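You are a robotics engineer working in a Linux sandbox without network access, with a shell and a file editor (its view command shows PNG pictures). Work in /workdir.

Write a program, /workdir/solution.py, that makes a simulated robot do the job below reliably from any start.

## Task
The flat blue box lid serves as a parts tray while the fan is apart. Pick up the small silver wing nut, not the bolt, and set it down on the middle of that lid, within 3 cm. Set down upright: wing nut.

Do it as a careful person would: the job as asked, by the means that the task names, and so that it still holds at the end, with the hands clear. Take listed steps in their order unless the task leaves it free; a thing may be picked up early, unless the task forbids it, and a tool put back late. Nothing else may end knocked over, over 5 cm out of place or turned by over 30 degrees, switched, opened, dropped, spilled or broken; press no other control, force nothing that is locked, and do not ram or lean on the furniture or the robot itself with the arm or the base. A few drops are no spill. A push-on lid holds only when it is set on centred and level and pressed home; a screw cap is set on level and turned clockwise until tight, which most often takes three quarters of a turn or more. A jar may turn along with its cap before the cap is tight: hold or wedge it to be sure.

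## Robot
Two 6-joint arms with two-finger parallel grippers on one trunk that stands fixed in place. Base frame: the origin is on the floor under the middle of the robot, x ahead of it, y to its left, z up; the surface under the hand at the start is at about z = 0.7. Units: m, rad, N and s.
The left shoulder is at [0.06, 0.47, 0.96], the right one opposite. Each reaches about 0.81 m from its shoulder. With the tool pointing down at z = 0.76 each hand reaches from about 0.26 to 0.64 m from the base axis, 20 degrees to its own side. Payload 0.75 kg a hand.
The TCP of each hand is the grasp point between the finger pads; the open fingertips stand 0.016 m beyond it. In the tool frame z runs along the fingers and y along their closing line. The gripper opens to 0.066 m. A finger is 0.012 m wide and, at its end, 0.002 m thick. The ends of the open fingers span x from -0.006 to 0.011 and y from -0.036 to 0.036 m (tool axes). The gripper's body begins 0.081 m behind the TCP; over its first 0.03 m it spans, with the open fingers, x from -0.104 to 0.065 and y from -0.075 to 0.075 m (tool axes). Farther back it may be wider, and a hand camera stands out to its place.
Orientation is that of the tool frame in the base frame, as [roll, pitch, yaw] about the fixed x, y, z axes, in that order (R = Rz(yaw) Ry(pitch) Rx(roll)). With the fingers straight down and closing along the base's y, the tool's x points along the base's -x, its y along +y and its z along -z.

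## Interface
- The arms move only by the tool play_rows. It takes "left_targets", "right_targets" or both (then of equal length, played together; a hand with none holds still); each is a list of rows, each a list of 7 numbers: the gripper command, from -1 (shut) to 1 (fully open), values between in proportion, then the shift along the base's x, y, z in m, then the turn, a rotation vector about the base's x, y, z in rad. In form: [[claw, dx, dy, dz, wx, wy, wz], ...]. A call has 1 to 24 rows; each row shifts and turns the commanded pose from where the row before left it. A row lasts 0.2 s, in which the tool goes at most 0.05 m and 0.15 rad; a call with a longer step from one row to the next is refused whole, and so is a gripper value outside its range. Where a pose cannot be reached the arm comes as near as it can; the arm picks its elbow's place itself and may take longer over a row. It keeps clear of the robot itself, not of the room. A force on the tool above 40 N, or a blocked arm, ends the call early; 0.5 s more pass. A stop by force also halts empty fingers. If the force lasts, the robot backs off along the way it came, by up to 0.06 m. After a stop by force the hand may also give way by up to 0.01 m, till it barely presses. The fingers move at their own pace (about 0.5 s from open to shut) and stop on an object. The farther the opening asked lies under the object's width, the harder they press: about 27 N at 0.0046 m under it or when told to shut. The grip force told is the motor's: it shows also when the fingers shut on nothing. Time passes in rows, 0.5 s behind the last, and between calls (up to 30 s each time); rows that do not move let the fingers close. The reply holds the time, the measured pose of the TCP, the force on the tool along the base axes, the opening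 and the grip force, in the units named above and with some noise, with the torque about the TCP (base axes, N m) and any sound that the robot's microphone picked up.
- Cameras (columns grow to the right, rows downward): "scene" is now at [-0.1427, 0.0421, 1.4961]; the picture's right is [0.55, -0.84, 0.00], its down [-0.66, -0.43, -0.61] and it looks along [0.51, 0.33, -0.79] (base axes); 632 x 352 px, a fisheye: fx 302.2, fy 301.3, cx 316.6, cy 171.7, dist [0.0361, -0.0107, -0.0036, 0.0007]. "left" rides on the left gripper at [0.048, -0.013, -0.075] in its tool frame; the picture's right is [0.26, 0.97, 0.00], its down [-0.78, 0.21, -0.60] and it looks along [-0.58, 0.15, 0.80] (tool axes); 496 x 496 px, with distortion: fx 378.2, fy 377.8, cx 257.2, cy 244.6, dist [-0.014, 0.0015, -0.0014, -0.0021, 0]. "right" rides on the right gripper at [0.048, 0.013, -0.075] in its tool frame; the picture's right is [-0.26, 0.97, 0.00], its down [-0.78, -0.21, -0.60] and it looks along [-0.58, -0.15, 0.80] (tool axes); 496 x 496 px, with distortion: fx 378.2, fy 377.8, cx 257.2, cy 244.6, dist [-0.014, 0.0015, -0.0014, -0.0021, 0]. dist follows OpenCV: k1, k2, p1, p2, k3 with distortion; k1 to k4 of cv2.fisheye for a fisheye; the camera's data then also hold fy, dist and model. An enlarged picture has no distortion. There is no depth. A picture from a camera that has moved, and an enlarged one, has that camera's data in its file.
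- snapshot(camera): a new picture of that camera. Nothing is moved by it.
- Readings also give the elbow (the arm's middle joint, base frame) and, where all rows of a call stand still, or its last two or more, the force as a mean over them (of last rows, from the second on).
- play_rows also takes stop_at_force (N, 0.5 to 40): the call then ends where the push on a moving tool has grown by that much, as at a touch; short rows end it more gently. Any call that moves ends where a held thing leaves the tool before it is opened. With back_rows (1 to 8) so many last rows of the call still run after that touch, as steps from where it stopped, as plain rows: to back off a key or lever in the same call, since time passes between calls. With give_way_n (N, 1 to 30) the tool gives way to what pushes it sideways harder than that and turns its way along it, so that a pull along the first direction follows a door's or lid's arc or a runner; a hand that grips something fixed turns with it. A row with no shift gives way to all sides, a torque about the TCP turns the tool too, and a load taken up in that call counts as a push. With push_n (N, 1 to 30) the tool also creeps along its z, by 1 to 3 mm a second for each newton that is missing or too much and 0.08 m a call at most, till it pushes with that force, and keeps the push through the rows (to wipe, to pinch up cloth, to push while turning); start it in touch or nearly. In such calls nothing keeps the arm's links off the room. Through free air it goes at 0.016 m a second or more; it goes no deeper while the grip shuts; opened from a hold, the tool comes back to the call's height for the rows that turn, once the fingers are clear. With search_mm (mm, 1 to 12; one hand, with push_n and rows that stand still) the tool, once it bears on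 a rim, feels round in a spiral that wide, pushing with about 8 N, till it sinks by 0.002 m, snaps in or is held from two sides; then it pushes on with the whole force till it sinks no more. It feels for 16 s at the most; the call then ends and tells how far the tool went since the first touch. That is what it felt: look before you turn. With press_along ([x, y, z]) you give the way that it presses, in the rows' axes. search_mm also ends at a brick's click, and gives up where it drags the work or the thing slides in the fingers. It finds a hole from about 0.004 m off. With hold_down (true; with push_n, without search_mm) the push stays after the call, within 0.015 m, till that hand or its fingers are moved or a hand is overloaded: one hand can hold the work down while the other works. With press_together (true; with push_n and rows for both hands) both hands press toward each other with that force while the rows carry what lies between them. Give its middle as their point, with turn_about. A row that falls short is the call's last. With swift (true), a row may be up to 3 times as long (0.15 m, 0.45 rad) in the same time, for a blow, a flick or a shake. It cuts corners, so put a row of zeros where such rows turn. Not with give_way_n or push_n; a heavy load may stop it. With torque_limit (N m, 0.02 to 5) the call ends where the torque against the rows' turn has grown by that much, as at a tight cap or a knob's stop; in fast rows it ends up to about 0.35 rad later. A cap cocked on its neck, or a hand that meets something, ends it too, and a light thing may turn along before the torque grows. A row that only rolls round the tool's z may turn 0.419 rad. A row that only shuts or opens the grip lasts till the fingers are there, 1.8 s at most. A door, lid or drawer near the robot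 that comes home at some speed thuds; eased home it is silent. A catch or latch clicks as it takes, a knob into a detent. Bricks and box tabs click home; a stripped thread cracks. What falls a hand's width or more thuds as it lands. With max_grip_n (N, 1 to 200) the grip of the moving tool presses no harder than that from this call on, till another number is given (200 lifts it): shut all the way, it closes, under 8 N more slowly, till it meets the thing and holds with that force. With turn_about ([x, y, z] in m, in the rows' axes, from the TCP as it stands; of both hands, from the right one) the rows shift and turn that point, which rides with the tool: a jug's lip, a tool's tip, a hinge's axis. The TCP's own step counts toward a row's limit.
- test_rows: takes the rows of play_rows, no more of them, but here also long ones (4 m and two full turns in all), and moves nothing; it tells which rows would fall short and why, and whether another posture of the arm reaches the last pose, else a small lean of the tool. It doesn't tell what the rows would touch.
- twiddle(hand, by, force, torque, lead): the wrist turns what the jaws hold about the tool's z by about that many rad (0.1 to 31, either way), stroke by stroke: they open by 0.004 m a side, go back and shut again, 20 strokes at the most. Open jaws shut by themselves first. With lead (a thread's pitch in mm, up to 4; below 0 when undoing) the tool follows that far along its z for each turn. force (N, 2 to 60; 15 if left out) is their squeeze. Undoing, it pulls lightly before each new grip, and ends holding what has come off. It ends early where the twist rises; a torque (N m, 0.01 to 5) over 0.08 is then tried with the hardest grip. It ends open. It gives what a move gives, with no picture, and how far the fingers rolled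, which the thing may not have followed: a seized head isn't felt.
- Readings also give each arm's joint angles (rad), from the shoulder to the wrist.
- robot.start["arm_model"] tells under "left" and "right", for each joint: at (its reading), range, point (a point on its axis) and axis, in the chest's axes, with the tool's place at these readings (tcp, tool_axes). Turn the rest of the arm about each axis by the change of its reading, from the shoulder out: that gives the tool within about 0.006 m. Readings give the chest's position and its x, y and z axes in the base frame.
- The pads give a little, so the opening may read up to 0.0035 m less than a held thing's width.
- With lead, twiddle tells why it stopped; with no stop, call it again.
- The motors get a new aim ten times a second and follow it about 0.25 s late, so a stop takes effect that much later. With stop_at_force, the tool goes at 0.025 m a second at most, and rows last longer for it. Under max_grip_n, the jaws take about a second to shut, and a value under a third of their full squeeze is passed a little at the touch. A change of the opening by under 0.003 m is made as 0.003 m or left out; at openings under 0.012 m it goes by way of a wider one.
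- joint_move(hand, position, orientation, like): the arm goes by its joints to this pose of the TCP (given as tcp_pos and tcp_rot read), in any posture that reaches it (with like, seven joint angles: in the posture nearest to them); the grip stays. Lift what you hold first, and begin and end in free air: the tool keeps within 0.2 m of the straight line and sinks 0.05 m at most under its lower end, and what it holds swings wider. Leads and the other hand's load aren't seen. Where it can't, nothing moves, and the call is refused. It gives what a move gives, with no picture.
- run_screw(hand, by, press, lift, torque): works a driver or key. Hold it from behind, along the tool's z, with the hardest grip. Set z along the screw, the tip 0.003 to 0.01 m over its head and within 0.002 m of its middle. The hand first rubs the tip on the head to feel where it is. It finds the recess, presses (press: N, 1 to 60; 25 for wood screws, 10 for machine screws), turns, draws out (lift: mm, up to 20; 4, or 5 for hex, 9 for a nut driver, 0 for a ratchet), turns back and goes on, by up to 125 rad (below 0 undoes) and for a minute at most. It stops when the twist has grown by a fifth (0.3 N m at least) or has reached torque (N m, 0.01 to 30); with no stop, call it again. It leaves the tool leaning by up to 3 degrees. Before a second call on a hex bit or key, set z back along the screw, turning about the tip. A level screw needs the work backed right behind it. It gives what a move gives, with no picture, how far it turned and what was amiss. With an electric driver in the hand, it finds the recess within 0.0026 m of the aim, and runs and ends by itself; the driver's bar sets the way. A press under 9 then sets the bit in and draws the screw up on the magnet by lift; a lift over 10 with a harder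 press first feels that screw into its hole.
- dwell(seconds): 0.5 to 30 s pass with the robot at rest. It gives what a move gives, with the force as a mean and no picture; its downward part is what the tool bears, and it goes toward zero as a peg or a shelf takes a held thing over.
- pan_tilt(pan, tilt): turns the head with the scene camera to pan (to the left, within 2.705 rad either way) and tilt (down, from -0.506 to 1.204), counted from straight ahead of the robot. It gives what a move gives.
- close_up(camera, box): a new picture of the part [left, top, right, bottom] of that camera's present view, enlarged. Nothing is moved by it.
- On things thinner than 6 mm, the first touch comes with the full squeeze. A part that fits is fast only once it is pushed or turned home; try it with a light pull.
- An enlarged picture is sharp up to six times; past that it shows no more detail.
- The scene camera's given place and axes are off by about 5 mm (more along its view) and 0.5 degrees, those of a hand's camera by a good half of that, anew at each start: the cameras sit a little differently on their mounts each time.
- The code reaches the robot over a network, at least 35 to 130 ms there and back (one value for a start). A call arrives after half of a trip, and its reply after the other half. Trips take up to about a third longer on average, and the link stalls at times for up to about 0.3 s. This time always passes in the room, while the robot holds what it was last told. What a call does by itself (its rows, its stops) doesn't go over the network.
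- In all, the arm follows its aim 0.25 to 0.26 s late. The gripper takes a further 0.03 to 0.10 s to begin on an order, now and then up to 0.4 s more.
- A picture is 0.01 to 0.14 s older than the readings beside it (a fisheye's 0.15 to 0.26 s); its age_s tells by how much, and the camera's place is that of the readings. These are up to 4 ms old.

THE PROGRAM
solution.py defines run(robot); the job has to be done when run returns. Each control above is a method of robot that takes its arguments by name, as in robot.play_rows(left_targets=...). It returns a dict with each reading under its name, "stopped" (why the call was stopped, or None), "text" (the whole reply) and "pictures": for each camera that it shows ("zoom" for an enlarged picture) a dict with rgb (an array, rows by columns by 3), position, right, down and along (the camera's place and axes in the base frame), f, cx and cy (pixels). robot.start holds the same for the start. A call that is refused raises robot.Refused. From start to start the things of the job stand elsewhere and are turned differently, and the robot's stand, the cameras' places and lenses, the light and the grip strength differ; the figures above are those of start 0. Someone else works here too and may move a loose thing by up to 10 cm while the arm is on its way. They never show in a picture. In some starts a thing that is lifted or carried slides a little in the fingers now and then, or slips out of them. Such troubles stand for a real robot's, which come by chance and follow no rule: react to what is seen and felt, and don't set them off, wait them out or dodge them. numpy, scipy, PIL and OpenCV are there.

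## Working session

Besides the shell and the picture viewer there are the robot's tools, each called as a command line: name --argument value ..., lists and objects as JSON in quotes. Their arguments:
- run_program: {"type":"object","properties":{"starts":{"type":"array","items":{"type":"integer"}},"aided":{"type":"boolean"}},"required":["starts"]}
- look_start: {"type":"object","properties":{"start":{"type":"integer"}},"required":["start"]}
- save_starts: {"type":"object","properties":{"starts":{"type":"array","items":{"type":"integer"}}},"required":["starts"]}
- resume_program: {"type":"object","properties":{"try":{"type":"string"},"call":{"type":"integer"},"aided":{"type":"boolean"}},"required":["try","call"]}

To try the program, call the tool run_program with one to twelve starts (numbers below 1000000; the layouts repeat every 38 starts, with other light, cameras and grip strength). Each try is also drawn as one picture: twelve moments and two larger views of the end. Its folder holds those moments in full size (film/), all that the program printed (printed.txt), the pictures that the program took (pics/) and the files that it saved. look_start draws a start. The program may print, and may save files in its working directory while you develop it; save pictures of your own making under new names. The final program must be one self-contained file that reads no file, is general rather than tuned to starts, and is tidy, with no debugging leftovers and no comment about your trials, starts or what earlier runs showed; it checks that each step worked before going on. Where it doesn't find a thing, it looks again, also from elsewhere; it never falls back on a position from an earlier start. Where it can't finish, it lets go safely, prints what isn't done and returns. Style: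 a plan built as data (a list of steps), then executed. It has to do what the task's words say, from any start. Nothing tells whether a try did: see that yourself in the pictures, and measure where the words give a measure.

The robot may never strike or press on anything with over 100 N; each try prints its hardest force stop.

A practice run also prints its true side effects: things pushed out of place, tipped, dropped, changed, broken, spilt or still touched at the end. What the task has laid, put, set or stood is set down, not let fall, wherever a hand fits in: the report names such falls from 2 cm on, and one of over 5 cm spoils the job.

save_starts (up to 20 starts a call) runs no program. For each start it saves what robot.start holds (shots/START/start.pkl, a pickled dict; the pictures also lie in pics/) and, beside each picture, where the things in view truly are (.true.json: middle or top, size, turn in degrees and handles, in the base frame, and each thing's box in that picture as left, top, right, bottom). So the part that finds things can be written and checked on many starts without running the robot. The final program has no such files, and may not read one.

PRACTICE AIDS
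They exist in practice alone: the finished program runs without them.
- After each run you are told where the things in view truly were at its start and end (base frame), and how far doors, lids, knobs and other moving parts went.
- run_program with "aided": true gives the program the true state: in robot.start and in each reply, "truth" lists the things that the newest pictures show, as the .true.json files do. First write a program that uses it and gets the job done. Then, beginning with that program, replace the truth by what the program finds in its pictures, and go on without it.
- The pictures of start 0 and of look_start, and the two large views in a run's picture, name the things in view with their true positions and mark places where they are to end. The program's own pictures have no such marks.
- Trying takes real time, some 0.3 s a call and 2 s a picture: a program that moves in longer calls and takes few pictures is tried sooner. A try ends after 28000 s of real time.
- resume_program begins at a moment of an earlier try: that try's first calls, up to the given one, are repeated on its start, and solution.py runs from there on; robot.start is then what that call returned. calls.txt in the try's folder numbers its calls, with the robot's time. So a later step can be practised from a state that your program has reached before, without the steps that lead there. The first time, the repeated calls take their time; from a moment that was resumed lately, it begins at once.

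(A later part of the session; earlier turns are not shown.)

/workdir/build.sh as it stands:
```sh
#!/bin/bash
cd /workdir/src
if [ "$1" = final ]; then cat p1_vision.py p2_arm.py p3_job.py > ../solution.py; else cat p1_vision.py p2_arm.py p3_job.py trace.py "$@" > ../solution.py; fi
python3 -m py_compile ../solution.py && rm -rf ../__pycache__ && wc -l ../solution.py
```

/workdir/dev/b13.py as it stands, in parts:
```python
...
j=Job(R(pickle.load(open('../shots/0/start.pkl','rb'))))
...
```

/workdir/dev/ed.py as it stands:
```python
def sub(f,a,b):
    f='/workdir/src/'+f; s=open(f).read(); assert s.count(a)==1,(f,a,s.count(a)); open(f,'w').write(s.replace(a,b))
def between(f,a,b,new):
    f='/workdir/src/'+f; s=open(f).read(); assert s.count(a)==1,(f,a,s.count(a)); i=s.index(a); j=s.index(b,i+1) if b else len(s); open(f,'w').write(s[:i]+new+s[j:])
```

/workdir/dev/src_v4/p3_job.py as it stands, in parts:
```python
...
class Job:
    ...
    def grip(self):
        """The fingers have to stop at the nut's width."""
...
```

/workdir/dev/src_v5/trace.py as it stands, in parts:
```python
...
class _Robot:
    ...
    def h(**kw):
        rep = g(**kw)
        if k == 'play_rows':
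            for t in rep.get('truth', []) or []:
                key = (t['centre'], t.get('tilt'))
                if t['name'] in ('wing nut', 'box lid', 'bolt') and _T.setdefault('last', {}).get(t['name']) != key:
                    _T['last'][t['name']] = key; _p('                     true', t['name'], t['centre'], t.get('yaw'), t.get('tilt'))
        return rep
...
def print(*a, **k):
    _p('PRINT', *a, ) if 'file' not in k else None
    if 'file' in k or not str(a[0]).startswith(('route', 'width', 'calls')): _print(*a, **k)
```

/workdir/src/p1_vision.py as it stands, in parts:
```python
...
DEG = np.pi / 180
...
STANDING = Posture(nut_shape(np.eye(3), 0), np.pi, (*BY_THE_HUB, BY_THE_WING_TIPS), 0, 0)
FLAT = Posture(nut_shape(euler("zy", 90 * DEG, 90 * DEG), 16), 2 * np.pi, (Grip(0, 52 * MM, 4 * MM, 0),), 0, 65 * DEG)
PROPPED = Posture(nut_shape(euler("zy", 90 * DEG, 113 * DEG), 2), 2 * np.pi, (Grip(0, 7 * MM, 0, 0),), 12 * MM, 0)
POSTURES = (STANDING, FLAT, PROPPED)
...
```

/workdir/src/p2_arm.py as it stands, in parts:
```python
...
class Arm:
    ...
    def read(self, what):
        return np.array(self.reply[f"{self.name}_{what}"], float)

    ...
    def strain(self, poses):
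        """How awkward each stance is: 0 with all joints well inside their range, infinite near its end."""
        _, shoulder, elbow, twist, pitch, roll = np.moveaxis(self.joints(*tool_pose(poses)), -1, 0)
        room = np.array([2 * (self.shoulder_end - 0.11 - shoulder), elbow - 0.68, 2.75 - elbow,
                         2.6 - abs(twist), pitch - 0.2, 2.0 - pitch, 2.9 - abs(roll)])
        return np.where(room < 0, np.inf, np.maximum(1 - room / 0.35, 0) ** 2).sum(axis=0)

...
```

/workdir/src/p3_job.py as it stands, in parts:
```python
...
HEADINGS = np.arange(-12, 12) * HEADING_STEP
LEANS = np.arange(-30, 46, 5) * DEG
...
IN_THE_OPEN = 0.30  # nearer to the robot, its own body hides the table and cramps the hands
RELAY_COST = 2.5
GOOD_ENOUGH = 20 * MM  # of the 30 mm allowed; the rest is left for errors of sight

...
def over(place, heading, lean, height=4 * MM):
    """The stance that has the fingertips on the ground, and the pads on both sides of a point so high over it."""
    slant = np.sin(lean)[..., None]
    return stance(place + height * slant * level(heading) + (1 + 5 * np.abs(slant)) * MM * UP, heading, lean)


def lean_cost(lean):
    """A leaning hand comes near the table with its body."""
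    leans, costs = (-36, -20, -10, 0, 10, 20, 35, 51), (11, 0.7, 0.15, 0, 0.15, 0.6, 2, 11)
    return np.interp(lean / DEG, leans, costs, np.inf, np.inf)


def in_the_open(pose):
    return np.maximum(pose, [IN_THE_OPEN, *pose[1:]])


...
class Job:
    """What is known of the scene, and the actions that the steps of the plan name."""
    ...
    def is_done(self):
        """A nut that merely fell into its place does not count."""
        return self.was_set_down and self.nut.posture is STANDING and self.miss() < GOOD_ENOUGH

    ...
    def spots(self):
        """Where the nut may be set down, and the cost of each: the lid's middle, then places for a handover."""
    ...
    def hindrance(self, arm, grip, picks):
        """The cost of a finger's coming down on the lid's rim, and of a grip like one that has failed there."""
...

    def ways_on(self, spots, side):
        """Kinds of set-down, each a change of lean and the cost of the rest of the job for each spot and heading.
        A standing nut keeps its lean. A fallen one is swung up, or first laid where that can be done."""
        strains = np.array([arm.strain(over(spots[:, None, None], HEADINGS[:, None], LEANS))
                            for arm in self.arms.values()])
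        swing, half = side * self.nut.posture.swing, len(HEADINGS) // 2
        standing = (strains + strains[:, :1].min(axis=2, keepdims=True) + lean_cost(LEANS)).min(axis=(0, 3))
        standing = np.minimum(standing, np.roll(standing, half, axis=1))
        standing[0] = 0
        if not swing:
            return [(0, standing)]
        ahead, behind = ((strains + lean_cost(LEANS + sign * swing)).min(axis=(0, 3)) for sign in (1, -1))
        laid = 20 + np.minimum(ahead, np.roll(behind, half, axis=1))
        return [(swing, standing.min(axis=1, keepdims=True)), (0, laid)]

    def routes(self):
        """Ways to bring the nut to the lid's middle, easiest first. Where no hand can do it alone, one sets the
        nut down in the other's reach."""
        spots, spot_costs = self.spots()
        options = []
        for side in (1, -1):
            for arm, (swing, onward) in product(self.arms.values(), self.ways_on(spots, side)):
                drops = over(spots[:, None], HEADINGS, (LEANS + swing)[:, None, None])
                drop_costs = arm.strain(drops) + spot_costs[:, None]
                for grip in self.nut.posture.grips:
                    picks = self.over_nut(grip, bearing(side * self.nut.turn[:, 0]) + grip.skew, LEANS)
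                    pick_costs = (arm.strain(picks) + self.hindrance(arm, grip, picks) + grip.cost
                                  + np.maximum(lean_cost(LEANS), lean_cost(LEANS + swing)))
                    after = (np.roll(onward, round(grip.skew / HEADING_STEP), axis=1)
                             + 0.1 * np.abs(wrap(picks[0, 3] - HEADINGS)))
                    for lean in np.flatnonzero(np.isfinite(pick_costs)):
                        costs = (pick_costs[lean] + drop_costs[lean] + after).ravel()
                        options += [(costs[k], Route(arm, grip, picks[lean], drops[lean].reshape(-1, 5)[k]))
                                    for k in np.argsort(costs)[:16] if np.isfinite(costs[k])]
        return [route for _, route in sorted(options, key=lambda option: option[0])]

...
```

```bash
cd /workdir; grep -v ' test ' runs/043_start333/trace.txt | cut -c1-150 | grep -E 'true wing|==|route|!!| nut 0' | grep -v -E 'clear the view|find the|take the hands|see where|choose a' | head -230
```

```text
   #4 nut 0.25 [ 564.9 -310.6    0. ] P0 yaw 84 tilt 3.3 px/mm 1.7 cpu 3.5 ([0.32, 0.053, 0.725], -166.0, 114)
   #5 nut 0.44 [329.3  44.2  10.6] P2 yaw 102 tilt 2.4 px/mm 1.9 cpu 3.7 ([0.32, 0.053, 0.725], -166.0, 114)
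   #6 nut 0.44 [333.6  44.7   3.8] P2 yaw 102 tilt 3.2 px/mm 1.9 cpu 3.5 ([0.32, 0.053, 0.725], -166.0, 114)
   route left s0 (0.325 0.044 h-78 l0) -> (0.338 0.085 h-75 l0) 
PRINT route left s0 (0.325 0.044 h-78 l0) -> (0.338 0.085 h-75 l0) 
                     true wing nut [0.32, 0.053, 0.725] -166.0 114
== hover over the wing nut #13
   #16 nut 0.56 [315.3  47.1  13.9] P2 yaw 105 tilt 4.5 px/mm 3.6 cpu 0.3 ([0.32, 0.053, 0.725], -166.0, 114)
== come nearer #16
   #18 nut 0.60 [319.3  49.2  13.8] P2 yaw 106 tilt 3.0 px/mm 6.0 cpu 0.2 ([0.32, 0.053, 0.725], -166.0, 114)
== come down to the wings #18
   #20 nut 0.62 [321.   49.6  14.7] P2 yaw 106 tilt 1.8 px/mm 5.9 cpu 0.2 ([0.32, 0.053, 0.725], -166.0, 114)
== press the fallen wing nut flat #20
                     true wing nut [0.32, 0.053, 0.725] -166.0 111
                     true wing nut [0.32, 0.053, 0.725] -165.0 110
                     true wing nut [0.32, 0.053, 0.725] -165.0 114
                     true wing nut [0.32, 0.053, 0.725] -165.0 111
                     true wing nut [0.32, 0.054, 0.725] -165.0 114
                     true wing nut [0.32, 0.053, 0.725] -165.0 103
                     true wing nut [0.318, 0.057, 0.726] -164.0 90
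                     true wing nut [0.318, 0.057, 0.726] -164.0 89
                     true wing nut [0.319, 0.057, 0.727] -164.0 86
                     true wing nut [0.319, 0.057, 0.726] -164.0 89
== withdraw #34
                     true wing nut [0.315, 0.063, 0.726] -164.0 90
   #39 nut 0.43 [320.7  65.    9.5] P1 yaw 106 tilt 6.4 px/mm 1.8 cpu 3.7 ([0.315, 0.063, 0.726], -164.0, 90)
   #40 nut 0.43 [326.   65.7   0.9] P1 yaw 106 tilt 7.1 px/mm 1.9 cpu 3.7 ([0.315, 0.063, 0.726], -164.0, 90)
   route left s0 (0.316 0.062 h-74 l40) -> (0.337 0.090 h-135 l-25) 
PRINT route left s0 (0.316 0.062 h-74 l40) -> (0.337 0.090 h-135 l-25) 
== hover over the wing nut #42
   #45 nut 0.46 [328.8  72.6  19.6] P1 yaw 110 tilt 0.8 px/mm 3.7 cpu 0.3 ([0.315, 0.063, 0.726], -164.0, 90)
== come nearer #45
   #48 nut 0.51 [328.5  73.8  19.8] P1 yaw 110 tilt 0.8 px/mm 6.4 cpu 0.2 ([0.315, 0.063, 0.726], -164.0, 90)
== come down to the wings #48
   #50 nut 0.49 [328.7  75.5  19.7] P1 yaw 109 tilt 1.0 px/mm 6.2 cpu 0.3 ([0.315, 0.063, 0.726], -164.0, 90)
== put the fingers round the wing nut #50
                     true wing nut [0.315, 0.062, 0.726] -164.0 90
                     true wing nut [0.315, 0.063, 0.726] -164.0 90
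   #62 nut 0.50 [329.5  74.8  19.3] P1 yaw 110 tilt 0.5 px/mm 6.0 cpu 0.3 ([0.315, 0.063, 0.726], -164.0, 90)
                     true wing nut [0.315, 0.062, 0.726] -164.0 90
                     true wing nut [0.316, 0.061, 0.726] -164.0 90
   #77 nut 0.50 [330.4  73.4  19.7] P1 yaw 110 tilt 0.6 px/mm 5.7 cpu 0.3 ([0.316, 0.061, 0.726], -164.0, 90)
== grip it #77
                     true wing nut [0.313, 0.059, 0.726] -159.0 90
== carry it #78
                     true wing nut [0.314, 0.06, 0.744] -159.0 90
                     true wing nut [0.354, 0.057, 0.747] -143.0 77
                     true wing nut [0.345, 0.042, 0.726] -106.0 90
!! Setback('the left arm was stopped: stopped in row 1 (left hand): the held thing left the tool; the commanded pose is now the measured one')
== note the route that failed #82
== set down what the hand holds #82
== set it down farther out #82
== set it down still farther out #82
== let go and back off #82
   #88 nut 0.36 [342.2  41.1  15.3] P1 yaw 165 tilt 4.5 px/mm 1.8 cpu 6.1 ([0.345, 0.042, 0.726], -106.0, 90)
   #89 nut 0.41 [346.   41.1   9.5] P1 yaw 164 tilt 6.2 px/mm 1.9 cpu 5.0 ([0.345, 0.042, 0.726], -106.0, 90)
   route left s0 (0.343 0.040 h-16 l40) -> (0.336 0.087 h15 l-25) 
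PRINT route left s0 (0.343 0.040 h-16 l40) -> (0.336 0.087 h15 l-25) 
== hover over the wing nut #91
   #94 nut 0.44 [345.1  64.1  11.4] P1 yaw 166 tilt 4.3 px/mm 3.5 cpu 0.4 ([0.345, 0.042, 0.726], -106.0, 90)
== come nearer #94
                     true wing nut [0.377, 0.11, 0.726] -122.0 90
   #96 nut 0.15 [469.5  51.7  12.6] P1 yaw 157 tilt 4.6 px/mm 3.2 cpu 0.2 ([0.377, 0.11, 0.726], -122.0, 90)
   #97 nut 0.33 [379.1 134.9  13.4] P1 yaw 151 tilt 3.9 px/mm 3.2 cpu 0.5 ([0.377, 0.11, 0.726], -122.0, 90)
!! Setback('the wing nut is not where it was')
== note the route that failed #97
== set down what the hand holds #97
== set it down farther out #97
== set it down still farther out #97
== let go and back off #97
   #103 nut 0.38 [376.5 111.3  13.4] P1 yaw 148 tilt 4.0 px/mm 1.8 cpu 4.5 ([0.377, 0.11, 0.726], -122.0, 90)
   #104 nut 0.39 [379.9 111.9   8.2] P1 yaw 148 tilt 5.9 px/mm 1.9 cpu 5.0 ([0.377, 0.11, 0.726], -122.0, 90)
   route left s0 (0.375 0.109 h-32 l40) -> (0.336 0.087 h15 l-25) 
PRINT route left s0 (0.375 0.109 h-32 l40) -> (0.336 0.087 h15 l-25) 
== hover over the wing nut #108
   #111 nut 0.46 [384.2 131.4  14.8] P1 yaw 151 tilt 2.6 px/mm 3.6 cpu 0.5 ([0.377, 0.11, 0.726], -122.0, 90)
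== come nearer #111
   #114 nut 0.53 [387.3 129.5  16.1] P1 yaw 152 tilt 1.2 px/mm 6.1 cpu 0.3 ([0.377, 0.11, 0.726], -122.0, 90)
   #116 nut 0.53 [386.1 129.3  16.1] P1 yaw 151 tilt 1.8 px/mm 6.4 cpu 0.3 ([0.377, 0.11, 0.726], -122.0, 90)
== come down to the wings #116
   #118 nut 0.50 [386.2 129.3  16.6] P1 yaw 151 tilt 1.6 px/mm 6.2 cpu 0.3 ([0.377, 0.11, 0.726], -122.0, 90)
== put the fingers round the wing nut #118
                     true wing nut [0.378, 0.11, 0.726] -122.0 90
                     true wing nut [0.378, 0.109, 0.726] -122.0 90
                     true wing nut [0.379, 0.109, 0.726] -122.0 90
   #129 nut 0.50 [388.9 128.3  16.8] P1 yaw 152 tilt 0.9 px/mm 5.9 cpu 0.3 ([0.379, 0.109, 0.726], -122.0, 90)
   #141 nut 0.51 [389.7 128.1  16.4] P1 yaw 152 tilt 0.7 px/mm 5.8 cpu 0.3 ([0.379, 0.109, 0.726], -122.0, 90)
== grip it #141
                     true wing nut [0.379, 0.108, 0.726] -121.0 90
== carry it #142
                     true wing nut [0.379, 0.11, 0.744] -121.0 90
                     true wing nut [0.412, 0.113, 0.753] -108.0 77
                     true wing nut [0.403, 0.109, 0.751] -108.0 77
                     true wing nut [0.401, 0.109, 0.75] -98.0 61
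                     true wing nut [0.389, 0.109, 0.749] -87.0 44
                     true wing nut [0.351, 0.109, 0.748] -76.0 28
== set it down #149
                     true wing nut [0.349, 0.11, 0.743] -76.0 27
                     true wing nut [0.35, 0.107, 0.743] -76.0 28
                     true wing nut [0.349, 0.109, 0.741] -77.0 27
                     true wing nut [0.351, 0.108, 0.741] -76.0 26
                     true wing nut [0.349, 0.11, 0.738] -76.0 26
                     true wing nut [0.35, 0.109, 0.737] -76.0 26
                     true wing nut [0.348, 0.107, 0.735] -76.0 26
                     true wing nut [0.349, 0.11, 0.733] -77.0 26
                     true wing nut [0.35, 0.108, 0.731] -76.0 26
                     true wing nut [0.349, 0.108, 0.731] -76.0 33
                     true wing nut [0.348, 0.108, 0.731] -77.0 37
                     true wing nut [0.35, 0.108, 0.731] -77.0 38
                     true wing nut [0.348, 0.109, 0.731] -77.0 47
== let go #163
                     true wing nut [0.334, 0.105, 0.725] -77.0 114
== withdraw #164
   #169 nut 0.38 [346.  105.5  14. ] P2 yaw -163 tilt 0.4 px/mm 1.8 cpu 5.3 ([0.334, 0.105, 0.725], -77.0, 114)
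   #170 nut 0.37 [347.5 105.8  11.8] P2 yaw -163 tilt 0.7 px/mm 1.9 cpu 4.7 ([0.334, 0.105, 0.725], -77.0, 114)
   #171 nut 0.24 [ 567.  -306.6    0.7] P2 yaw -133 tilt 4.5 px/mm 1.7 cpu 5.2 ([0.334, 0.105, 0.725], -77.0, 114)
   #172 nut 0.39 [344.8 105.   16. ] P2 yaw -164 tilt 1.0 px/mm 1.9 cpu 5.2 ([0.334, 0.105, 0.725], -77.0, 114)
   #173 nut 0.37 [348.  106.   11.2] P2 yaw -163 tilt 1.2 px/mm 1.9 cpu 4.8 ([0.334, 0.105, 0.725], -77.0, 114)
   #174 nut 0.27 [ 417.4 -342.4    0.4] P0 yaw 4 tilt 0.5 px/mm 1.6 cpu 6.5 ([0.334, 0.105, 0.725], -77.0, 114)
   #175 nut 0.22 [ 612.2 -144.7    0.9] P0 yaw 28 tilt 2.0 px/mm 1.6 cpu 7.5 ([0.334, 0.105, 0.725], -77.0, 114)
   #179 nut 0.21 [111.4 196.2  -2.1] P0 yaw 124 tilt 2.2 px/mm 2.2 cpu 3.5 ([0.334, 0.105, 0.725], -77.0, 114)
   #182 nut 0.26 [106.2  86.5  -3.6] P0 yaw 163 tilt 4.0 px/mm 2.1 cpu 4.5 ([0.334, 0.105, 0.725], -77.0, 114)
   #185 nut 0.23 [ 81.3 347.6  -2. ] P0 yaw 154 tilt 1.7 px/mm 2.0 cpu 3.4 ([0.334, 0.105, 0.725], -77.0, 114)
   #192 nut 0.28 [128.8 116.3   0.5] P2 yaw 168 tilt 1.3 px/mm 1.8 cpu 4.8 ([0.334, 0.105, 0.725], -77.0, 114)
   #193 nut 0.27 [128.1 101.4   2.5] P1 yaw -137 tilt 0.5 px/mm 4.7 cpu 1.1 ([0.334, 0.105, 0.725], -77.0, 114)
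   #196 nut 0.26 [116.1 -70.1   0.1] P0 yaw 168 tilt 2.8 px/mm 2.0 cpu 3.2 ([0.334, 0.105, 0.725], -77.0, 114)
   #199 nut 0.23 [ 107.4 -146.4   -0.2] P0 yaw 125 tilt 2.6 px/mm 1.8 cpu 3.6 ([0.334, 0.105, 0.725], -77.0, 114)
   #205 nut 0.40 [343.5  92.1  21.4] P2 yaw -166 tilt 3.3 px/mm 2.3 cpu 3.3 ([0.334, 0.105, 0.725], -77.0, 114)
   #206 nut 0.48 [343.5  93.4  22.7] P2 yaw -165 tilt 3.1 px/mm 4.5 cpu 1.3 ([0.334, 0.105, 0.725], -77.0, 114)
   route left s0 (0.344 0.089 h-165 l0) -> (0.340 0.086 h-165 l0) 
PRINT route left s0 (0.344 0.089 h-165 l0) -> (0.340 0.086 h-165 l0) 
== hover over the wing nut #210
   #214 nut 0.45 [331.8 109.5  15.8] P2 yaw -166 tilt 1.1 px/mm 3.5 cpu 0.4 ([0.334, 0.105, 0.725], -77.0, 114)
== come nearer #214
   #217 nut 0.50 [335.4 112.3  16.1] P2 yaw -165 tilt 0.8 px/mm 6.2 cpu 0.2 ([0.334, 0.105, 0.725], -77.0, 114)
   #219 nut 0.52 [335.5 112.2  16.4] P2 yaw -165 tilt 0.8 px/mm 6.1 cpu 0.2 ([0.334, 0.105, 0.725], -77.0, 114)
== come down to the wings #219
   #222 nut 0.41 [337.4 112.8  16.8] P2 yaw -167 tilt 5.4 px/mm 6.0 cpu 0.3 ([0.334, 0.105, 0.725], -77.0, 114)
== press the fallen wing nut flat #222
                     true wing nut [0.334, 0.105, 0.725] -77.0 110
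                     true wing nut [0.334, 0.105, 0.725] -76.0 107
                     true wing nut [0.334, 0.105, 0.726] -76.0 105
                     true wing nut [0.334, 0.105, 0.725] -75.0 100
                     true wing nut [0.336, 0.105, 0.726] -75.0 93
== withdraw #234
                     true wing nut [0.336, 0.106, 0.726] -75.0 90
   #240 nut 0.32 [335.1 102.1  12.5] P1 yaw -162 tilt 1.6 px/mm 1.8 cpu 3.8 ([0.336, 0.106, 0.726], -75.0, 90)
   #241 nut 0.35 [332.8 101.3  16.1] P1 yaw -165 tilt 1.2 px/mm 1.9 cpu 3.3 ([0.336, 0.106, 0.726], -75.0, 90)
   #242 nut 0.26 [ 564.1 -310.3    1. ] P0 yaw 63 tilt 4.9 px/mm 1.7 cpu 4.6 ([0.336, 0.106, 0.726], -75.0, 90)
   #243 nut 0.36 [333.9 101.6  14.2] P1 yaw -165 tilt 1.6 px/mm 1.9 cpu 5.5 ([0.336, 0.106, 0.726], -75.0, 90)
   #244 nut 0.35 [335.2 101.8  12. ] P1 yaw -165 tilt 2.9 px/mm 1.9 cpu 4.1 ([0.336, 0.106, 0.726], -75.0, 90)
   #245 nut 0.27 [ 417.6 -342.4    0.4] P0 yaw 170 tilt 2.6 px/mm 1.6 cpu 6.6 ([0.336, 0.106, 0.726], -75.0, 90)
   #246 nut 0.24 [ 618.4 -198.1   -0.8] P0 yaw 134 tilt 2.8 px/mm 1.6 cpu 7.7 ([0.336, 0.106, 0.726], -75.0, 90)
   #250 nut 0.24 [75.5 48.   0.8] P0 yaw 27 tilt 1.6 px/mm 1.7 cpu 3.4 ([0.336, 0.106, 0.726], -75.0, 90)
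   #253 nut 0.23 [293.2 233.3  10.9] P0 yaw 47 tilt 2.4 px/mm 3.4 cpu 3.5 ([0.336, 0.106, 0.726], -75.0, 90)
   #256 nut 0.23 [109.2  83.9  -1.2] P0 yaw 164 tilt 0.9 px/mm 2.2 cpu 4.8 ([0.336, 0.106, 0.726], -75.0, 90)
   #263 nut 0.26 [129.2 118.3   0.5] P2 yaw 171 tilt 1.2 px/mm 1.8 cpu 4.9 ([0.336, 0.106, 0.726], -75.0, 90)
   #266 nut 0.24 [115.3 -68.1  -0. ] P0 yaw 163 tilt 1.5 px/mm 1.9 cpu 3.4 ([0.336, 0.106, 0.726], -75.0, 90)
   #269 nut 0.26 [ 109.2 -204.1   -2.2] P2 yaw -175 tilt 0.7 px/mm 1.9 cpu 3.5 ([0.336, 0.106, 0.726], -75.0, 90)
   #275 nut 0.36 [333.1  79.5  13.4] P1 yaw -164 tilt 6.5 px/mm 2.2 cpu 3.0 ([0.336, 0.106, 0.726], -75.0, 90)
   #276 nut 0.37 [332.7  72.6   8.1] P1 yaw -164 tilt 10.7 px/mm 4.4 cpu 1.1 ([0.336, 0.106, 0.726], -75.0, 90)
   #279 nut 0.22 [249.1  94.   18.7] P0 yaw 95 tilt 2.7 px/mm 1.8 cpu 3.2 ([0.336, 0.106, 0.726], -75.0, 90)
   #282 nut 0.44 [327.4  94.    9. ] P1 yaw -164 tilt 4.1 px/mm 3.3 cpu 2.9 ([0.336, 0.106, 0.726], -75.0, 90)
   #283 nut 0.45 [327.4  93.3   7.6] P1 yaw -165 tilt 5.7 px/mm 5.0 cpu 1.1 ([0.336, 0.106, 0.726], -75.0, 90)
   route left s0 (0.330 0.100 h15 l40) -> (0.338 0.086 h15 l-25) 
PRINT route left s0 (0.330 0.100 h15 l40) -> (0.338 0.086 h15 l-25) 
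== hover over the wing nut #287
   #290 nut 0.34 [325.6 122.4  12.8] P1 yaw -159 tilt 8.6 px/mm 3.5 cpu 0.3 ([0.336, 0.106, 0.726], -75.0, 90)
   #291 nut 0.26 [324.4 122.1  13.6] P1 yaw -162 tilt 9.0 px/mm 2.3 cpu 0.4 ([0.336, 0.106, 0.726], -75.0, 90)
!! Setback('the wing nut is not where it was')
== note the route that failed #291
== set down what the hand holds #291
== set it down farther out #291
== set it down still farther out #291
== let go and back off #291
   #297 nut 0.32 [334.  101.7  14.4] P1 yaw -165 tilt 1.2 px/mm 1.8 cpu 6.0 ([0.336, 0.106, 0.726], -75.0, 90)
   #298 nut 0.35 [334.9 101.7  12.6] P1 yaw -165 tilt 2.2 px/mm 1.9 cpu 5.2 ([0.336, 0.106, 0.726], -75.0, 90)
   #299 nut 0.24 [ 564.7 -310.8    0.2] P0 yaw 76 tilt 0.7 px/mm 1.7 cpu 5.8 ([0.336, 0.106, 0.726], -75.0, 90)
   #300 nut 0.34 [333.6 101.5  14.6] P1 yaw -165 tilt 2.0 px/mm 1.9 cpu 5.9 ([0.336, 0.106, 0.726], -75.0, 90)
   #301 nut 0.36 [332.8 101.3  16. ] P1 yaw -164 tilt 1.7 px/mm 1.9 cpu 5.3 ([0.336, 0.106, 0.726], -75.0, 90)
   #302 nut 0.28 [ 417.9 -342.7   -0.3] P0 yaw 175 tilt 0.8 px/mm 1.6 cpu 7.3 ([0.336, 0.106, 0.726], -75.0, 90)
   #303 nut 0.29 [ 417.2 -342.3   -0.1] P0 yaw 179 tilt 2.9 px/mm 1.6 cpu 6.2 ([0.336, 0.106, 0.726], -75.0, 90)
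   #304 nut 0.22 [ 618.3 -197.9   -1.1] P0 yaw 123 tilt 1.4 px/mm 1.6 cpu 8.1 ([0.336, 0.106, 0.726], -75.0, 90)
   #308 nut 0.23 [80.3 51.1  0.1] P2 yaw 167 tilt 1.7 px/mm 1.8 cpu 3.5 ([0.336, 0.106, 0.726], -75.0, 90)
   #311 nut 0.26 [111.2  84.7   0.3] P0 yaw 164 tilt 1.2 px/mm 2.2 cpu 3.3 ([0.336, 0.106, 0.726], -75.0, 90)
   #314 nut 0.20 [118.1 332.2   0.2] P0 yaw 145 tilt 1.2 px/mm 2.1 cpu 3.1 ([0.336, 0.106, 0.726], -75.0, 90)
   #321 nut 0.28 [125.9 113.2  -0.6] P1 yaw -139 tilt 3.1 px/mm 1.8 cpu 4.7 ([0.336, 0.106, 0.726], -75.0, 90)
   #324 nut 0.24 [129.1 -53.1  -1.5] P0 yaw 140 tilt 3.8 px/mm 2.0 cpu 3.5 ([0.336, 0.106, 0.726], -75.0, 90)
   #327 nut 0.25 [ 122.4 -165.4    3.1] P2 yaw -157 tilt 2.8 px/mm 1.9 cpu 3.5 ([0.336, 0.106, 0.726], -75.0, 90)
   #333 nut 0.23 [469.8  38.5  23.6] P1 yaw -147 tilt 5.5 px/mm 1.9 cpu 2.9 ([0.336, 0.106, 0.726], -75.0, 90)
   #336 nut 0.44 [327.1  94.8  10.6] P1 yaw -164 tilt 3.7 px/mm 3.3 cpu 3.0 ([0.336, 0.106, 0.726], -75.0, 90)
   #337 nut 0.47 [327.   92.4   6. ] P1 yaw -165 tilt 6.7 px/mm 4.9 cpu 1.2 ([0.336, 0.106, 0.726], -75.0, 90)
```

```bash
cd /workdir; grep -l -E "left the tool|slipped" runs/*/printed.txt | tr '\n' ' '; echo; ls -d runs/*_start* | wc -l; for d in $(grep -l -E "left the tool|slipped" runs/*/printed.txt | xargs -n1 dirname); do echo $d $(grep -c DROPPED $d/printed.txt) $(grep -c DROPPED $d/solution.py) $(tail -1 $d/printed.txt | cut -c1-60); done; grep -h -A0 -E "true wing nut" runs/0[23]*/trace.txt | wc -l; cat dev/b13.py
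```

```text
runs/020_start76/printed.txt runs/020_start77/printed.txt runs/020_start78/printed.txt runs/020_start80/printed.txt runs/020_start81/printed.txt runs/020_start82/printed.txt runs/020_start83/printed.txt runs/021_start84/printed.txt runs/021_start85/printed.txt runs/021_start86/printed.txt runs/021_start87/printed.txt runs/021_start88/printed.txt runs/021_start89/printed.txt runs/022_start90/printed.txt runs/022_start91/printed.txt runs/022_start92/printed.txt runs/022_start93/printed.txt runs/022_start94/printed.txt runs/022_start95/printed.txt runs/023_start90/printed.txt runs/023_start91/printed.txt runs/023_start93/printed.txt runs/023_start94/printed.txt runs/023_start97/printed.txt runs/033_start133/printed.txt runs/033_start134/printed.txt runs/033_start135/printed.txt runs/033_start136/printed.txt runs/033_start137/printed.txt runs/033_start138/printed.txt runs/043_start333/printed.txt 
224
runs/020_start76 1 1 Done: the wing nut stands 5 mm from the middle of the lid.
runs/020_start77 2 1 TIPPED
runs/020_start78 1 1 TIPPED
runs/020_start80 1 1 TIPPED
runs/020_start81 3 1 Done: the wing nut stands 4 mm from the middle of the lid.
runs/020_start82 3 1 Done: the wing nut stands 6 mm from the middle of the lid.
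runs/020_start83 1 1 Done: the wing nut stands 2 mm from the middle of the lid.
runs/021_start84 1 1 Not done: the wing nut does not stand on the middle of the l
runs/021_start85 2 1 Done: the wing nut stands 5 mm from the middle of the lid.
runs/021_start86 2 1 Not done: the wing nut does not stand on the middle of the l
runs/021_start87 1 1 Not done: the wing nut does not stand on the middle of the l
runs/021_start88 2 1 Not done: the wing nut does not stand on the middle of the l
runs/021_start89 1 1 Not done: the wing nut does not stand on the middle of the l
runs/022_start90 1 1 Done: the wing nut stands 3 mm from the middle of the lid.
runs/022_start91 1 1 Not done: the wing nut does not stand on the middle of the l
runs/022_start92 1 1 Not done: the wing nut does not stand on the middle of the l
runs/022_start93 1 1 Not done: the wing nut does not stand on the middle of the l
runs/022_start94 1 1 Done: the wing nut stands 4 mm from the middle of the lid.
runs/022_start95 2 1 Done: the wing nut stands 6 mm from the middle of the lid.
runs/023_start90 3 1 Done: the wing nut stands 13 mm from the middle of the lid.
runs/023_start91 1 1 Done: the wing nut stands 14 mm from the middle of the lid.
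runs/023_start93 2 1 Done: the wing nut stands 4 mm from the middle of the lid.
runs/023_start94 3 1 Done: the wing nut stands 5 mm from the middle of the lid.
runs/023_start97 1 1 Not done: the wing nut does not stand on the middle of the l
runs/033_start133 1 1 Done: the wing nut stands 16 mm from the middle of the lid.
runs/033_start134 1 1 Done: the wing nut stands 15 mm from the middle of the lid.
runs/033_start135 1 1 Done: the wing nut stands 13 mm from the middle of the lid.
runs/033_start136 1 1 Done: the wing nut stands 2 mm from the middle of the lid.
runs/033_start137 1 1 Done: the wing nut stands 9 mm from the middle of the lid.
runs/033_start138 2 1 Done: the wing nut stands 2 mm from the middle of the lid.
runs/043_start333 0 0 Not done: the wing nut was not seen to stand on the middle o
6557
import sys,pickle,json,time,glob; sys.path[:0]=['/workdir','/workdir/dev']; sys.dont_write_bytecode=True
import solution
from solution import *
from multiprocessing import Pool
np.set_printoptions(precision=3,suppress=True,linewidth=200)
class R:
    def __init__(s,st): s.start=st
    def test_rows(s,**k): return {'text':'every row is in reach'}
j=Job(R(pickle.load(open('../shots/0/start.pkl','rb'))))
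for a in j.arms.values(): a.stance=lambda a=a: PARKS[a.name]
solution.clutter=lambda v,p: np.full(len(p),0.05)
def one(s):
    rng=np.random.default_rng(s); t={}
    for c in ['scene','left','right']:
        for th in json.load(open(f'../shots/{s%38}/pics/000_{c}.true.json'))['things']: t.setdefault(th['name'],th)
    j.lid=Match(np.array([*t['box lid']['centre'][:2],.7]),rotation(UP*t['box lid']['yaw']*DEG),1)
    while True:
        u=rng.uniform(); p=u*j.lid.place+(1-u)*np.array([rng.uniform(.28,.45),rng.uniform(-.22,0),.7])+[*rng.normal(0,.015,2),0]
        if abs(j.beyond_lid(p))>0.02: break
    p[2]=j.floor(p); j.nut=Match(p,rotation(UP*rng.uniform(0,7)),1,POSTURES[int(sys.argv[1])]); out=''; t0=time.time()
    f = lambda q: '(%.3f %.3f h%.0f l%.0f)' % (q[0], q[1], q[3] / DEG, q[4] / DEG)
    try:
        for leg in range(5):
            j.choose_route(); r=j.route
            out+=' | %s %s->%s'%(r.arm.name[0],f(r.pick),f(r.drop)); sw=r.drop[4]!=r.pick[4]
            p=r.drop[:3].copy(); p[2]=j.floor(p)
            j.nut=Match(p,rotation(UP*(r.drop[3]-r.pick[3]+sw*np.pi/2))@j.nut.turn,1,STANDING if sw else j.nut.posture)
            if j.is_done(): break
    except Setback as e: out+=' FAIL %s %s'%(j.nut.place,j.lid.place)
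    return s,out,time.time()-t0
R_=Pool().map(one,range(60))
for s,o,t in R_:
    if s<8 or 'FAIL' in o or o.count('|')>2: print(s,o,'%.1fs'%t)
print(np.bincount([o.count('|') for s,o,t in R_]))
```

```bash
cd /workdir; python3 - <<'EOF'
import glob,re
for d in sorted(glob.glob('runs/02[23]_*')+glob.glob('runs/033_*')+glob.glob('runs/043_*')):
    try: L=open(d+'/trace.txt').read().split('\n')
    except: continue
    cur=None; seq=[]
    def flush():
        if cur: print(d[5:],cur,' '.join(seq))
    for l in L:
        m=re.match(r'\s+route (\w+).* h(-?\d+) l(-?\d+)\) -> .* h(-?\d+) l(-?\d+)\)',l)
        if m:
            flush(); seq=[]; cur=(m[1][0],m[3],m[5]) if m[3]!=m[5] else None
        if l.startswith('== carry'): seq=['C']
        if l.startswith('== set it down'): seq.append('S')
        if l.startswith('== let go'): seq.append('L')
        if l.startswith('!!'): seq.append('!!')
        if 'true wing nut' in l and seq and (not seq or seq[-1]!=l.split()[-1]): seq.append(l.split()[-1])
    flush()
EOF
```

```text
022_start90 ('r', '45', '-35') !! 90
022_start90 ('r', '-30', '40') !! 114
022_start90 ('r', '45', '-35') !! 91 90
022_start90 ('r', '-30', '40') !! 114
022_start90 ('r', '45', '-35') !! 90
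022_start90 ('r', '-25', '45') !! 114
022_start90 ('r', '45', '-35') C 102 86 70 54 38 23 S 23 24 23 24 23 24 23 L 0
022_start94 ('l', '-30', '50') !!
022_start94 ('l', '45', '-35') !! 90
022_start94 ('l', '-30', '40') !!
022_start94 ('l', '40', '-30') C 91 70 46 23 S 23 24 23 L 0
023_start90 ('r', '-30', '35') C 90 !!
023_start90 ('l', '-25', '40') C 91 76 75 58 41 26 S 25 26 25 26 25 26 25 26 L 0
023_start91 ('r', '40', '-25') !!
023_start91 ('r', '-30', '35') C 89 88 80 66 53 40 27 S 27 L 90
023_start91 ('l', '30', '-35') !! 90
023_start91 ('l', '30', '-35') !!
023_start91 ('l', '30', '-35') !!
023_start91 ('l', '30', '-35') !!
023_start91 ('l', '40', '-25') C 90 69 47 26 S 25 26 25 26 25 26 31 32 L 0
023_start93 ('l', '-25', '40') C 91 69 46 24 S 23 24 23 24 23 24 23 24 26 L 0
033_start134 ('r', '-25', '40') !! L
033_start134 ('r', '40', '-25') !! L
033_start134 ('r', '-25', '40') !! L
033_start134 ('r', '40', '-25') !! L
033_start134 ('r', '-25', '40') !! L
033_start134 ('r', '40', '-25') !! L
033_start134 ('r', '-25', '40') C 91 75 57 40 25 S 25 24 25 26 25 24 25 29 L 0
033_start135 ('l', '40', '-25') !! L 90
033_start135 ('l', '-25', '40') C 90 69 48 27 S 27 23 31 114 !! L 114
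033_start135 ('l', '-25', '40') C 90 69 48 26 S 26 27 26 28 29 30 L 0
033_start136 ('r', '-25', '40') C 91 69 48 25 S 25 26 25 26 25 26 25 26 16 13 14 15 0 L 0
033_start137 ('l', '-25', '40') C 91 69 47 24 S 24 25 24 25 24 25 24 25 24 L 0
033_start138 ('r', '30', '-35') !! L
033_start138 ('r', '30', '-35') !! L
033_start138 ('r', '35', '-30') !! L
033_start138 ('r', '30', '-35') C 90 69 47 28 S 28 29 28 29 28 29 30 L 0
043_start333 ('l', '40', '-25') C 90 77 90 !! S S L
043_start333 ('l', '40', '-25') !! S S L
043_start333 ('l', '40', '-25') C 90 77 61 44 28 S 27 28 27 26 33 37 38 47 L 114
043_start333 ('l', '40', '-25') !! S S L
```

```bash
cd /workdir; for d in 033_start134 033_start138 023_start91 033_start135; do echo $d; grep -B4 '^!!' runs/$d/trace.txt | grep -E '^!!| nut 0' | cut -c1-130; done
```

```text
033_start134
!! Setback('the wing nut slipped out of the fingers')
   #92 nut 0.14 [312.5 -64.5   1.8] P1 yaw 57 tilt 1.8 px/mm 5.9 cpu 0.2 ([0.237, -0.116, 0.706], 109.0, 90)
   #93 nut 0.15 [392.  -61.8  -6.5] P1 yaw 59 tilt 1.5 px/mm 2.6 cpu 0.5 ([0.237, -0.116, 0.706], 109.0, 90)
!! Setback('the wing nut is not where it was')
!! Setback('the hand rests on something')
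!! Setback('the hand rests on something')
   #199 nut 0.53 [ 249.5 -116.4   -6. ] P1 yaw 28 tilt 2.9 px/mm 5.7 cpu 0.3 ([0.237, -0.116, 0.706], 109.0, 90)
!! Setback('a finger rests on something')
   #236 nut 0.51 [ 249.2 -116.9   -4.3] P1 yaw 28 tilt 2.8 px/mm 6.2 cpu 0.3 ([0.237, -0.116, 0.706], 109.0, 90)
!! Setback('a finger rests on something')
   #276 nut 0.53 [ 249.1 -116.4   -5.9] P1 yaw 28 tilt 2.3 px/mm 5.7 cpu 0.3 ([0.237, -0.116, 0.706], 109.0, 90)
!! Setback('a finger rests on something')
   #317 nut 0.48 [ 248.3 -117.1   -4.1] P1 yaw 27 tilt 2.6 px/mm 6.1 cpu 0.4 ([0.237, -0.116, 0.706], 109.0, 90)
!! Setback('a finger rests on something')
033_start138
   #17 nut 0.62 [ 329.8 -207.7    5.6] P0 yaw 138 tilt 3.3 px/mm 2.8 cpu 0.3 ([0.319, -0.21, 0.71], -47.0, 0)
   #18 nut 0.60 [ 330.1 -208.3    4.3] P0 yaw 137 tilt 2.2 px/mm 1.9 cpu 0.6 ([0.319, -0.21, 0.71], -47.0, 0)
!! Setback('the wing nut is not where it was')
!! Setback('the wing nut slipped out of the fingers')
!! Setback('the wing nut slipped out of the fingers')
!! Setback('the left arm was stopped: out of reach')
   #221 nut 0.34 [311.2  -4.2  22. ] P1 yaw 146 tilt 7.2 px/mm 3.6 cpu 0.5 ([0.301, -0.014, 0.726], -115.0, 90)
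   #222 nut 0.35 [310.9  -4.2  22.4] P1 yaw 148 tilt 5.2 px/mm 2.4 cpu 0.5 ([0.301, -0.014, 0.726], -115.0, 90)
!! Setback('the wing nut is not where it was')
!! Setback('the right arm was stopped: out of reach')
!! Setback('the right arm was stopped: out of reach')
023_start91
!! Setback('the wing nut slipped out of the fingers')
   #69 nut 0.19 [ 314.8 -110.2   -2. ] P1 yaw -108 tilt 7.8 px/mm 4.0 cpu 0.5 ([0.332, -0.093, 0.706], 163.0, 90)
   #70 nut 0.35 [ 316.6 -105.5   -7.4] P1 yaw -101 tilt 1.5 px/mm 2.5 cpu 0.6 ([0.332, -0.093, 0.706], 163.0, 90)
!! Setback('the wing nut is not where it was')
!! Setback('the fingers did not close on the wing nut')
   #251 nut 0.55 [299.6  15.7  22.1] P1 yaw -159 tilt 1.4 px/mm 5.5 cpu 0.3 ([0.307, 0.021, 0.726], -66.0, 90)
!! Setback('the fingers did not close on the wing nut')
!! Setback('the left arm was stopped: out of reach')
   #329 nut 0.56 [299.7  16.4  21.7] P1 yaw -159 tilt 1.3 px/mm 5.4 cpu 0.3 ([0.307, 0.021, 0.726], -66.0, 90)
!! Setback('the fingers did not close on the wing nut')
033_start135
!! Setback('the wing nut slipped out of the fingers')
   #116 nut 0.46 [369.1 190.1  20.7] P1 yaw 62 tilt 3.2 px/mm 5.6 cpu 0.3 ([0.368, 0.183, 0.726], 150.0, 90)
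!! Setback('the fingers did not close on the wing nut')
!! Setback('the left arm was stopped: stopped in row 1 (left hand): the held thing left the tool; the commanded pose is now the me
```

```bash
cd /workdir; ./build.sh final; cd dev; python3 - <<'EOF'
s=open('b13.py').read()
s=s.replace("j=Job(","if len(sys.argv)>2:\n    solution.FLAT=FLAT=FLAT._replace(swing=float(sys.argv[2])*DEG); POSTURES=(STANDING,FLAT,PROPPED)\nif len(sys.argv)>3: solution.LEANS=np.arange(int(sys.argv[3]),46,5)*DEG\nj=Job(")
s=s.replace("if j.is_done(): break","j.was_set_down=True\n            if j.is_done(): break")
s=s.replace("if s<8 or","if s<3 or")
open('b13.py','w').write(s)
EOF
for a in "65" "70" "75" "75 -35"; do echo "== $a"; python3 b13.py 1 $a | cut -c1-330; done
```

```text
1055 ../solution.py
== 65
0  | r (0.344 -0.063 h6 l-15)->(0.357 0.035 h15 l50) 0.4s
1  | l (0.354 0.012 h-10 l40)->(0.302 0.178 h-15 l-25) 0.4s
2  | r (0.289 0.044 h112 l40)->(0.302 0.010 h165 l-25) | l (0.302 0.010 h75 l0)->(0.314 0.172 h75 l0) 0.6s
33  | l (0.451 -0.035 h-36 l30)->(0.452 0.009 h-15 l30) | l (0.453 0.009 h-195 l-20)->(0.451 0.040 h-195 l-20) | l (0.452 0.039 h-195 l-15)->(0.451 0.040 h-195 l-15) | l (0.452 0.039 h-195 l-15)->(0.451 0.040 h-195 l-15) | l (0.452 0.039 h-195 l-15)->(0.451 0.040 h-195 l-15) 1.8s
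44  | l (0.417 0.021 h23 l15)->(0.427 0.056 h-90 l15) | r (0.427 0.059 h90 l45)->(0.331 -0.021 h150 l-20) | l (0.331 -0.021 h60 l-10)->(0.427 0.056 h75 l-10) 1.1s
[ 0 36 22  1  0  1]
== 70
0  | r (0.346 -0.063 h6 l15)->(0.355 0.035 h60 l15) | l (0.354 0.033 h60 l-30)->(0.356 0.035 h15 l40) 0.6s
1  | l (0.354 0.012 h-10 l40)->(0.302 0.179 h-15 l-30) 0.4s
2  | r (0.289 0.044 h-68 l-30)->(0.303 0.010 h-0 l40) | l (0.303 0.010 h-90 l0)->(0.314 0.172 h-90 l0) 0.6s
33  | l (0.451 -0.035 h-36 l30)->(0.452 0.009 h-15 l30) | l (0.453 0.009 h-195 l-20)->(0.451 0.040 h-195 l-20) | l (0.452 0.039 h-195 l-15)->(0.451 0.040 h-195 l-15) | l (0.452 0.039 h-195 l-15)->(0.451 0.040 h-195 l-15) | l (0.452 0.039 h-195 l-15)->(0.451 0.040 h-195 l-15) 1.8s
44  | l (0.417 0.021 h23 l15)->(0.427 0.056 h-90 l15) | l (0.427 0.055 h90 l-10)->(0.427 0.056 h90 l-10) | l (0.427 0.056 h90 l-10)->(0.427 0.056 h90 l-10) | l (0.427 0.056 h90 l-10)->(0.427 0.056 h90 l-10) | l (0.427 0.056 h90 l-10)->(0.427 0.056 h90 l-10) 2.1s
[ 0 30 28  0  0  2]
== 75
0  | r (0.346 -0.063 h6 l15)->(0.355 0.035 h60 l15) | l (0.353 0.032 h-120 l45)->(0.356 0.035 h-165 l-30) 0.7s
1  | l (0.354 0.012 h-10 l45)->(0.302 0.179 h-15 l-30) 0.4s
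2  | r (0.289 0.044 h112 l45)->(0.302 0.010 h180 l-30) | l (0.302 0.010 h-90 l0)->(0.314 0.172 h-90 l0) 0.6s
33  | l (0.451 -0.035 h-36 l30)->(0.452 0.009 h-15 l30) | l (0.453 0.009 h-195 l-20)->(0.451 0.040 h-195 l-20) | l (0.452 0.039 h-195 l-15)->(0.451 0.040 h-195 l-15) | l (0.452 0.039 h-195 l-15)->(0.451 0.040 h-195 l-15) | l (0.452 0.039 h-195 l-15)->(0.451 0.040 h-195 l-15) 1.7s
44  | l (0.417 0.021 h23 l15)->(0.427 0.056 h-90 l15) | l (0.427 0.055 h90 l-10)->(0.427 0.056 h90 l-10) | l (0.427 0.056 h90 l-10)->(0.427 0.056 h90 l-10) | l (0.427 0.056 h90 l-10)->(0.427 0.056 h90 l-10) | l (0.427 0.056 h90 l-10)->(0.427 0.056 h90 l-10) 2.1s
[ 0 26 32  0  0  2]
== 75 -35
0  | r (0.346 -0.063 h6 l15)->(0.355 0.035 h60 l15) | l (0.353 0.032 h-120 l45)->(0.356 0.035 h-165 l-30) 0.7s
1  | l (0.354 0.012 h-10 l45)->(0.302 0.179 h-15 l-30) 0.4s
2  | r (0.289 0.044 h112 l45)->(0.302 0.010 h180 l-30) | l (0.302 0.010 h-90 l0)->(0.314 0.172 h-90 l0) 0.6s
33  | l (0.451 -0.035 h-36 l30)->(0.452 0.009 h-15 l30) | l (0.453 0.009 h-195 l-20)->(0.451 0.040 h-195 l-20) | l (0.452 0.039 h-195 l-15)->(0.451 0.040 h-195 l-15) | l (0.452 0.039 h-195 l-15)->(0.451 0.040 h-195 l-15) | l (0.452 0.039 h-195 l-15)->(0.451 0.040 h-195 l-15) 1.8s
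44  | l (0.417 0.021 h23 l15)->(0.427 0.056 h-105 l15) | l (0.427 0.055 h75 l-10)->(0.427 0.056 h75 l-10) | l (0.427 0.056 h75 l-10)->(0.427 0.056 h75 l-10) | l (0.427 0.056 h75 l-10)->(0.427 0.056 h75 l-10) | l (0.427 0.056 h75 l-10)->(0.427 0.056 h75 l-10) 2.2s
[ 0 26 32  0  0  2]
```

```bash
cd /workdir/dev; cat > /tmp/e.py <<'EOF'
from ed import *
P1, P2, P3 = 'p1_vision.py', 'p2_arm.py', 'p3_job.py'
sub(P1, '0, 65 * DEG)', '0, 70 * DEG)')
between(P3, '    def ways_on(self, spots, side):', '    def routes(self):', '''    def ways_on(self, spots, side):
        """Kinds of set-down, each a change of lean and the cost of the rest of the job for each spot and heading.
        A standing nut keeps its lean. A fallen one is swung up, or first laid where that can be done."""
        def strains(swing):
            poses = over(spots[:, None, None], HEADINGS[:, None], LEANS + swing)
            return np.array([arm.strain(poses) for arm in self.arms.values()])

        def take_on(swing, rest):
            """The cost of picking the nut up at each spot and heading, and of the best set-down after that."""
            drops = (strains(swing) + rest[:, None, None]).min(axis=(1, 2), keepdims=True)
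            return (picks + drops + lean_cost(LEANS, swing)).min(axis=(0, 3))

        picks, swing, half = strains(0), side * self.nut.posture.swing, len(HEADINGS) // 2
        standing = take_on(0, np.append(0, np.full(len(spots) - 1, np.inf)))
        standing = np.minimum(standing, np.roll(standing, half, axis=1))
        standing[0] = 0
        if not swing:
            return [(0, standing)]
        ahead, behind = (take_on(sign * swing, standing.min(axis=1)) for sign in (1, -1))
        laid = LAYING_COST + np.minimum(ahead, np.roll(behind, half, axis=1))
        return [(swing, standing.min(axis=1, keepdims=True)), (0, laid)]

''')
between(P3, 'def lean_cost(lean):', 'def in_the_open(pose):', '''def lean_cost(lean, swing):
    """A leaning hand comes near the table with its body, before the swing or after it."""
    leans, costs = (-36, -20, -10, 0, 10, 20, 35, 51), (11, 0.7, 0.15, 0, 0.15, 0.6, 2, 11)
    return np.interp(np.array([lean, lean + swing]) / DEG, leans, costs, np.inf, np.inf).max(axis=0)


''')
sub(P3, '''                    pick_costs = (arm.strain(picks) + self.hindrance(arm, grip, picks) + grip.cost
                                  + np.maximum(lean_cost(LEANS), lean_cost(LEANS + swing)))
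''', '''                    pick_costs = (arm.strain(picks) + self.hindrance(arm, grip, picks) + grip.cost
                                  + lean_cost(LEANS, swing))
''')
sub(P3, 'RELAY_COST = 2.5\n', 'RELAY_COST, LAYING_COST = 2.5, 15\n')
EOF
cp ../solution.py /tmp/old_solution.py; python3 b13.py 0 > /tmp/old0.txt; PYTHONPATH=. python3 /tmp/e.py; cd ..; ./build.sh final; cd dev; python3 b13.py 0 > /tmp/new0.txt; cat /tmp/old0.txt /tmp/new0.txt; sed -i 's/range(60)/range(160)/' b13.py; python3 b13.py 1 | cut -c1-330
```

```text
1062 ../solution.py
0  | r (0.346 -0.063 h6 l15)->(0.355 0.035 h45 l15) 0.3s
1  | l (0.352 0.013 h-190 l0)->(0.304 0.178 h-195 l0) 0.2s
2  | l (0.290 0.042 h-68 l0)->(0.314 0.172 h-75 l0) 0.2s
[ 0 52  8]
0  | r (0.346 -0.063 h6 l15)->(0.355 0.035 h45 l15) 0.4s
1  | l (0.352 0.013 h-190 l0)->(0.304 0.178 h-195 l0) 0.4s
2  | l (0.290 0.042 h-68 l0)->(0.314 0.172 h-75 l0) 0.3s
[ 0 52  8]
0  | r (0.346 -0.063 h6 l15)->(0.355 0.035 h45 l15) | l (0.353 0.033 h45 l-30)->(0.356 0.035 h15 l40) 1.3s
1  | l (0.354 0.012 h-10 l40)->(0.302 0.179 h-15 l-30) 0.7s
2  | r (0.289 0.044 h-68 l-30)->(0.303 0.010 h-0 l40) | l (0.303 0.010 h-90 l0)->(0.314 0.172 h-90 l0) 0.9s
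33  | l (0.451 -0.035 h-36 l30)->(0.422 -0.021 h-30 l30) | l (0.423 -0.022 h-210 l-20)->(0.451 0.040 h-195 l-20) | l (0.452 0.039 h-195 l-15)->(0.451 0.040 h-195 l-15) | l (0.452 0.039 h-195 l-15)->(0.451 0.040 h-195 l-15) | l (0.452 0.039 h-195 l-15)->(0.451 0.040 h-195 l-15) 2.8s
64  | r (0.469 0.059 h34 l35)->(0.464 0.054 h75 l35) | l (0.463 0.052 h75 l-30)->(0.422 0.101 h30 l40) | l (0.423 0.100 h-60 l15)->(0.464 0.051 h-60 l15) 1.7s
71  | r (0.412 -0.031 h18 l10)->(0.390 -0.049 h90 l10) | r (0.390 -0.049 h-90 l0)->(0.390 -0.050 h-90 l0) | r (0.390 -0.050 h-90 l0)->(0.390 -0.050 h-90 l0) | r (0.390 -0.050 h-90 l0)->(0.390 -0.050 h-90 l0) | r (0.390 -0.050 h-90 l0)->(0.390 -0.050 h-90 l0) 3.8s
109  | r (0.468 -0.011 h-102 l-20)->(0.420 -0.019 h-90 l-20) | r (0.420 -0.018 h-90 l-10)->(0.390 -0.049 h-90 l-10) | r (0.390 -0.049 h-90 l0)->(0.390 -0.050 h-90 l0) | r (0.390 -0.050 h-90 l0)->(0.390 -0.050 h-90 l0) | r (0.390 -0.050 h-90 l0)->(0.390 -0.050 h-90 l0) 3.5s
147  | l (0.533 -0.007 h-67 l35)->(0.511 0.068 h-75 l35) | l (0.511 0.066 h105 l-20)->(0.510 0.099 h105 l-20) | l (0.511 0.098 h105 l-15)->(0.510 0.099 h105 l-15) | l (0.511 0.098 h105 l-15)->(0.510 0.099 h105 l-15) | l (0.511 0.098 h105 l-15)->(0.510 0.099 h105 l-15) 2.6s
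[ 0 75 80  1  0  4]
```

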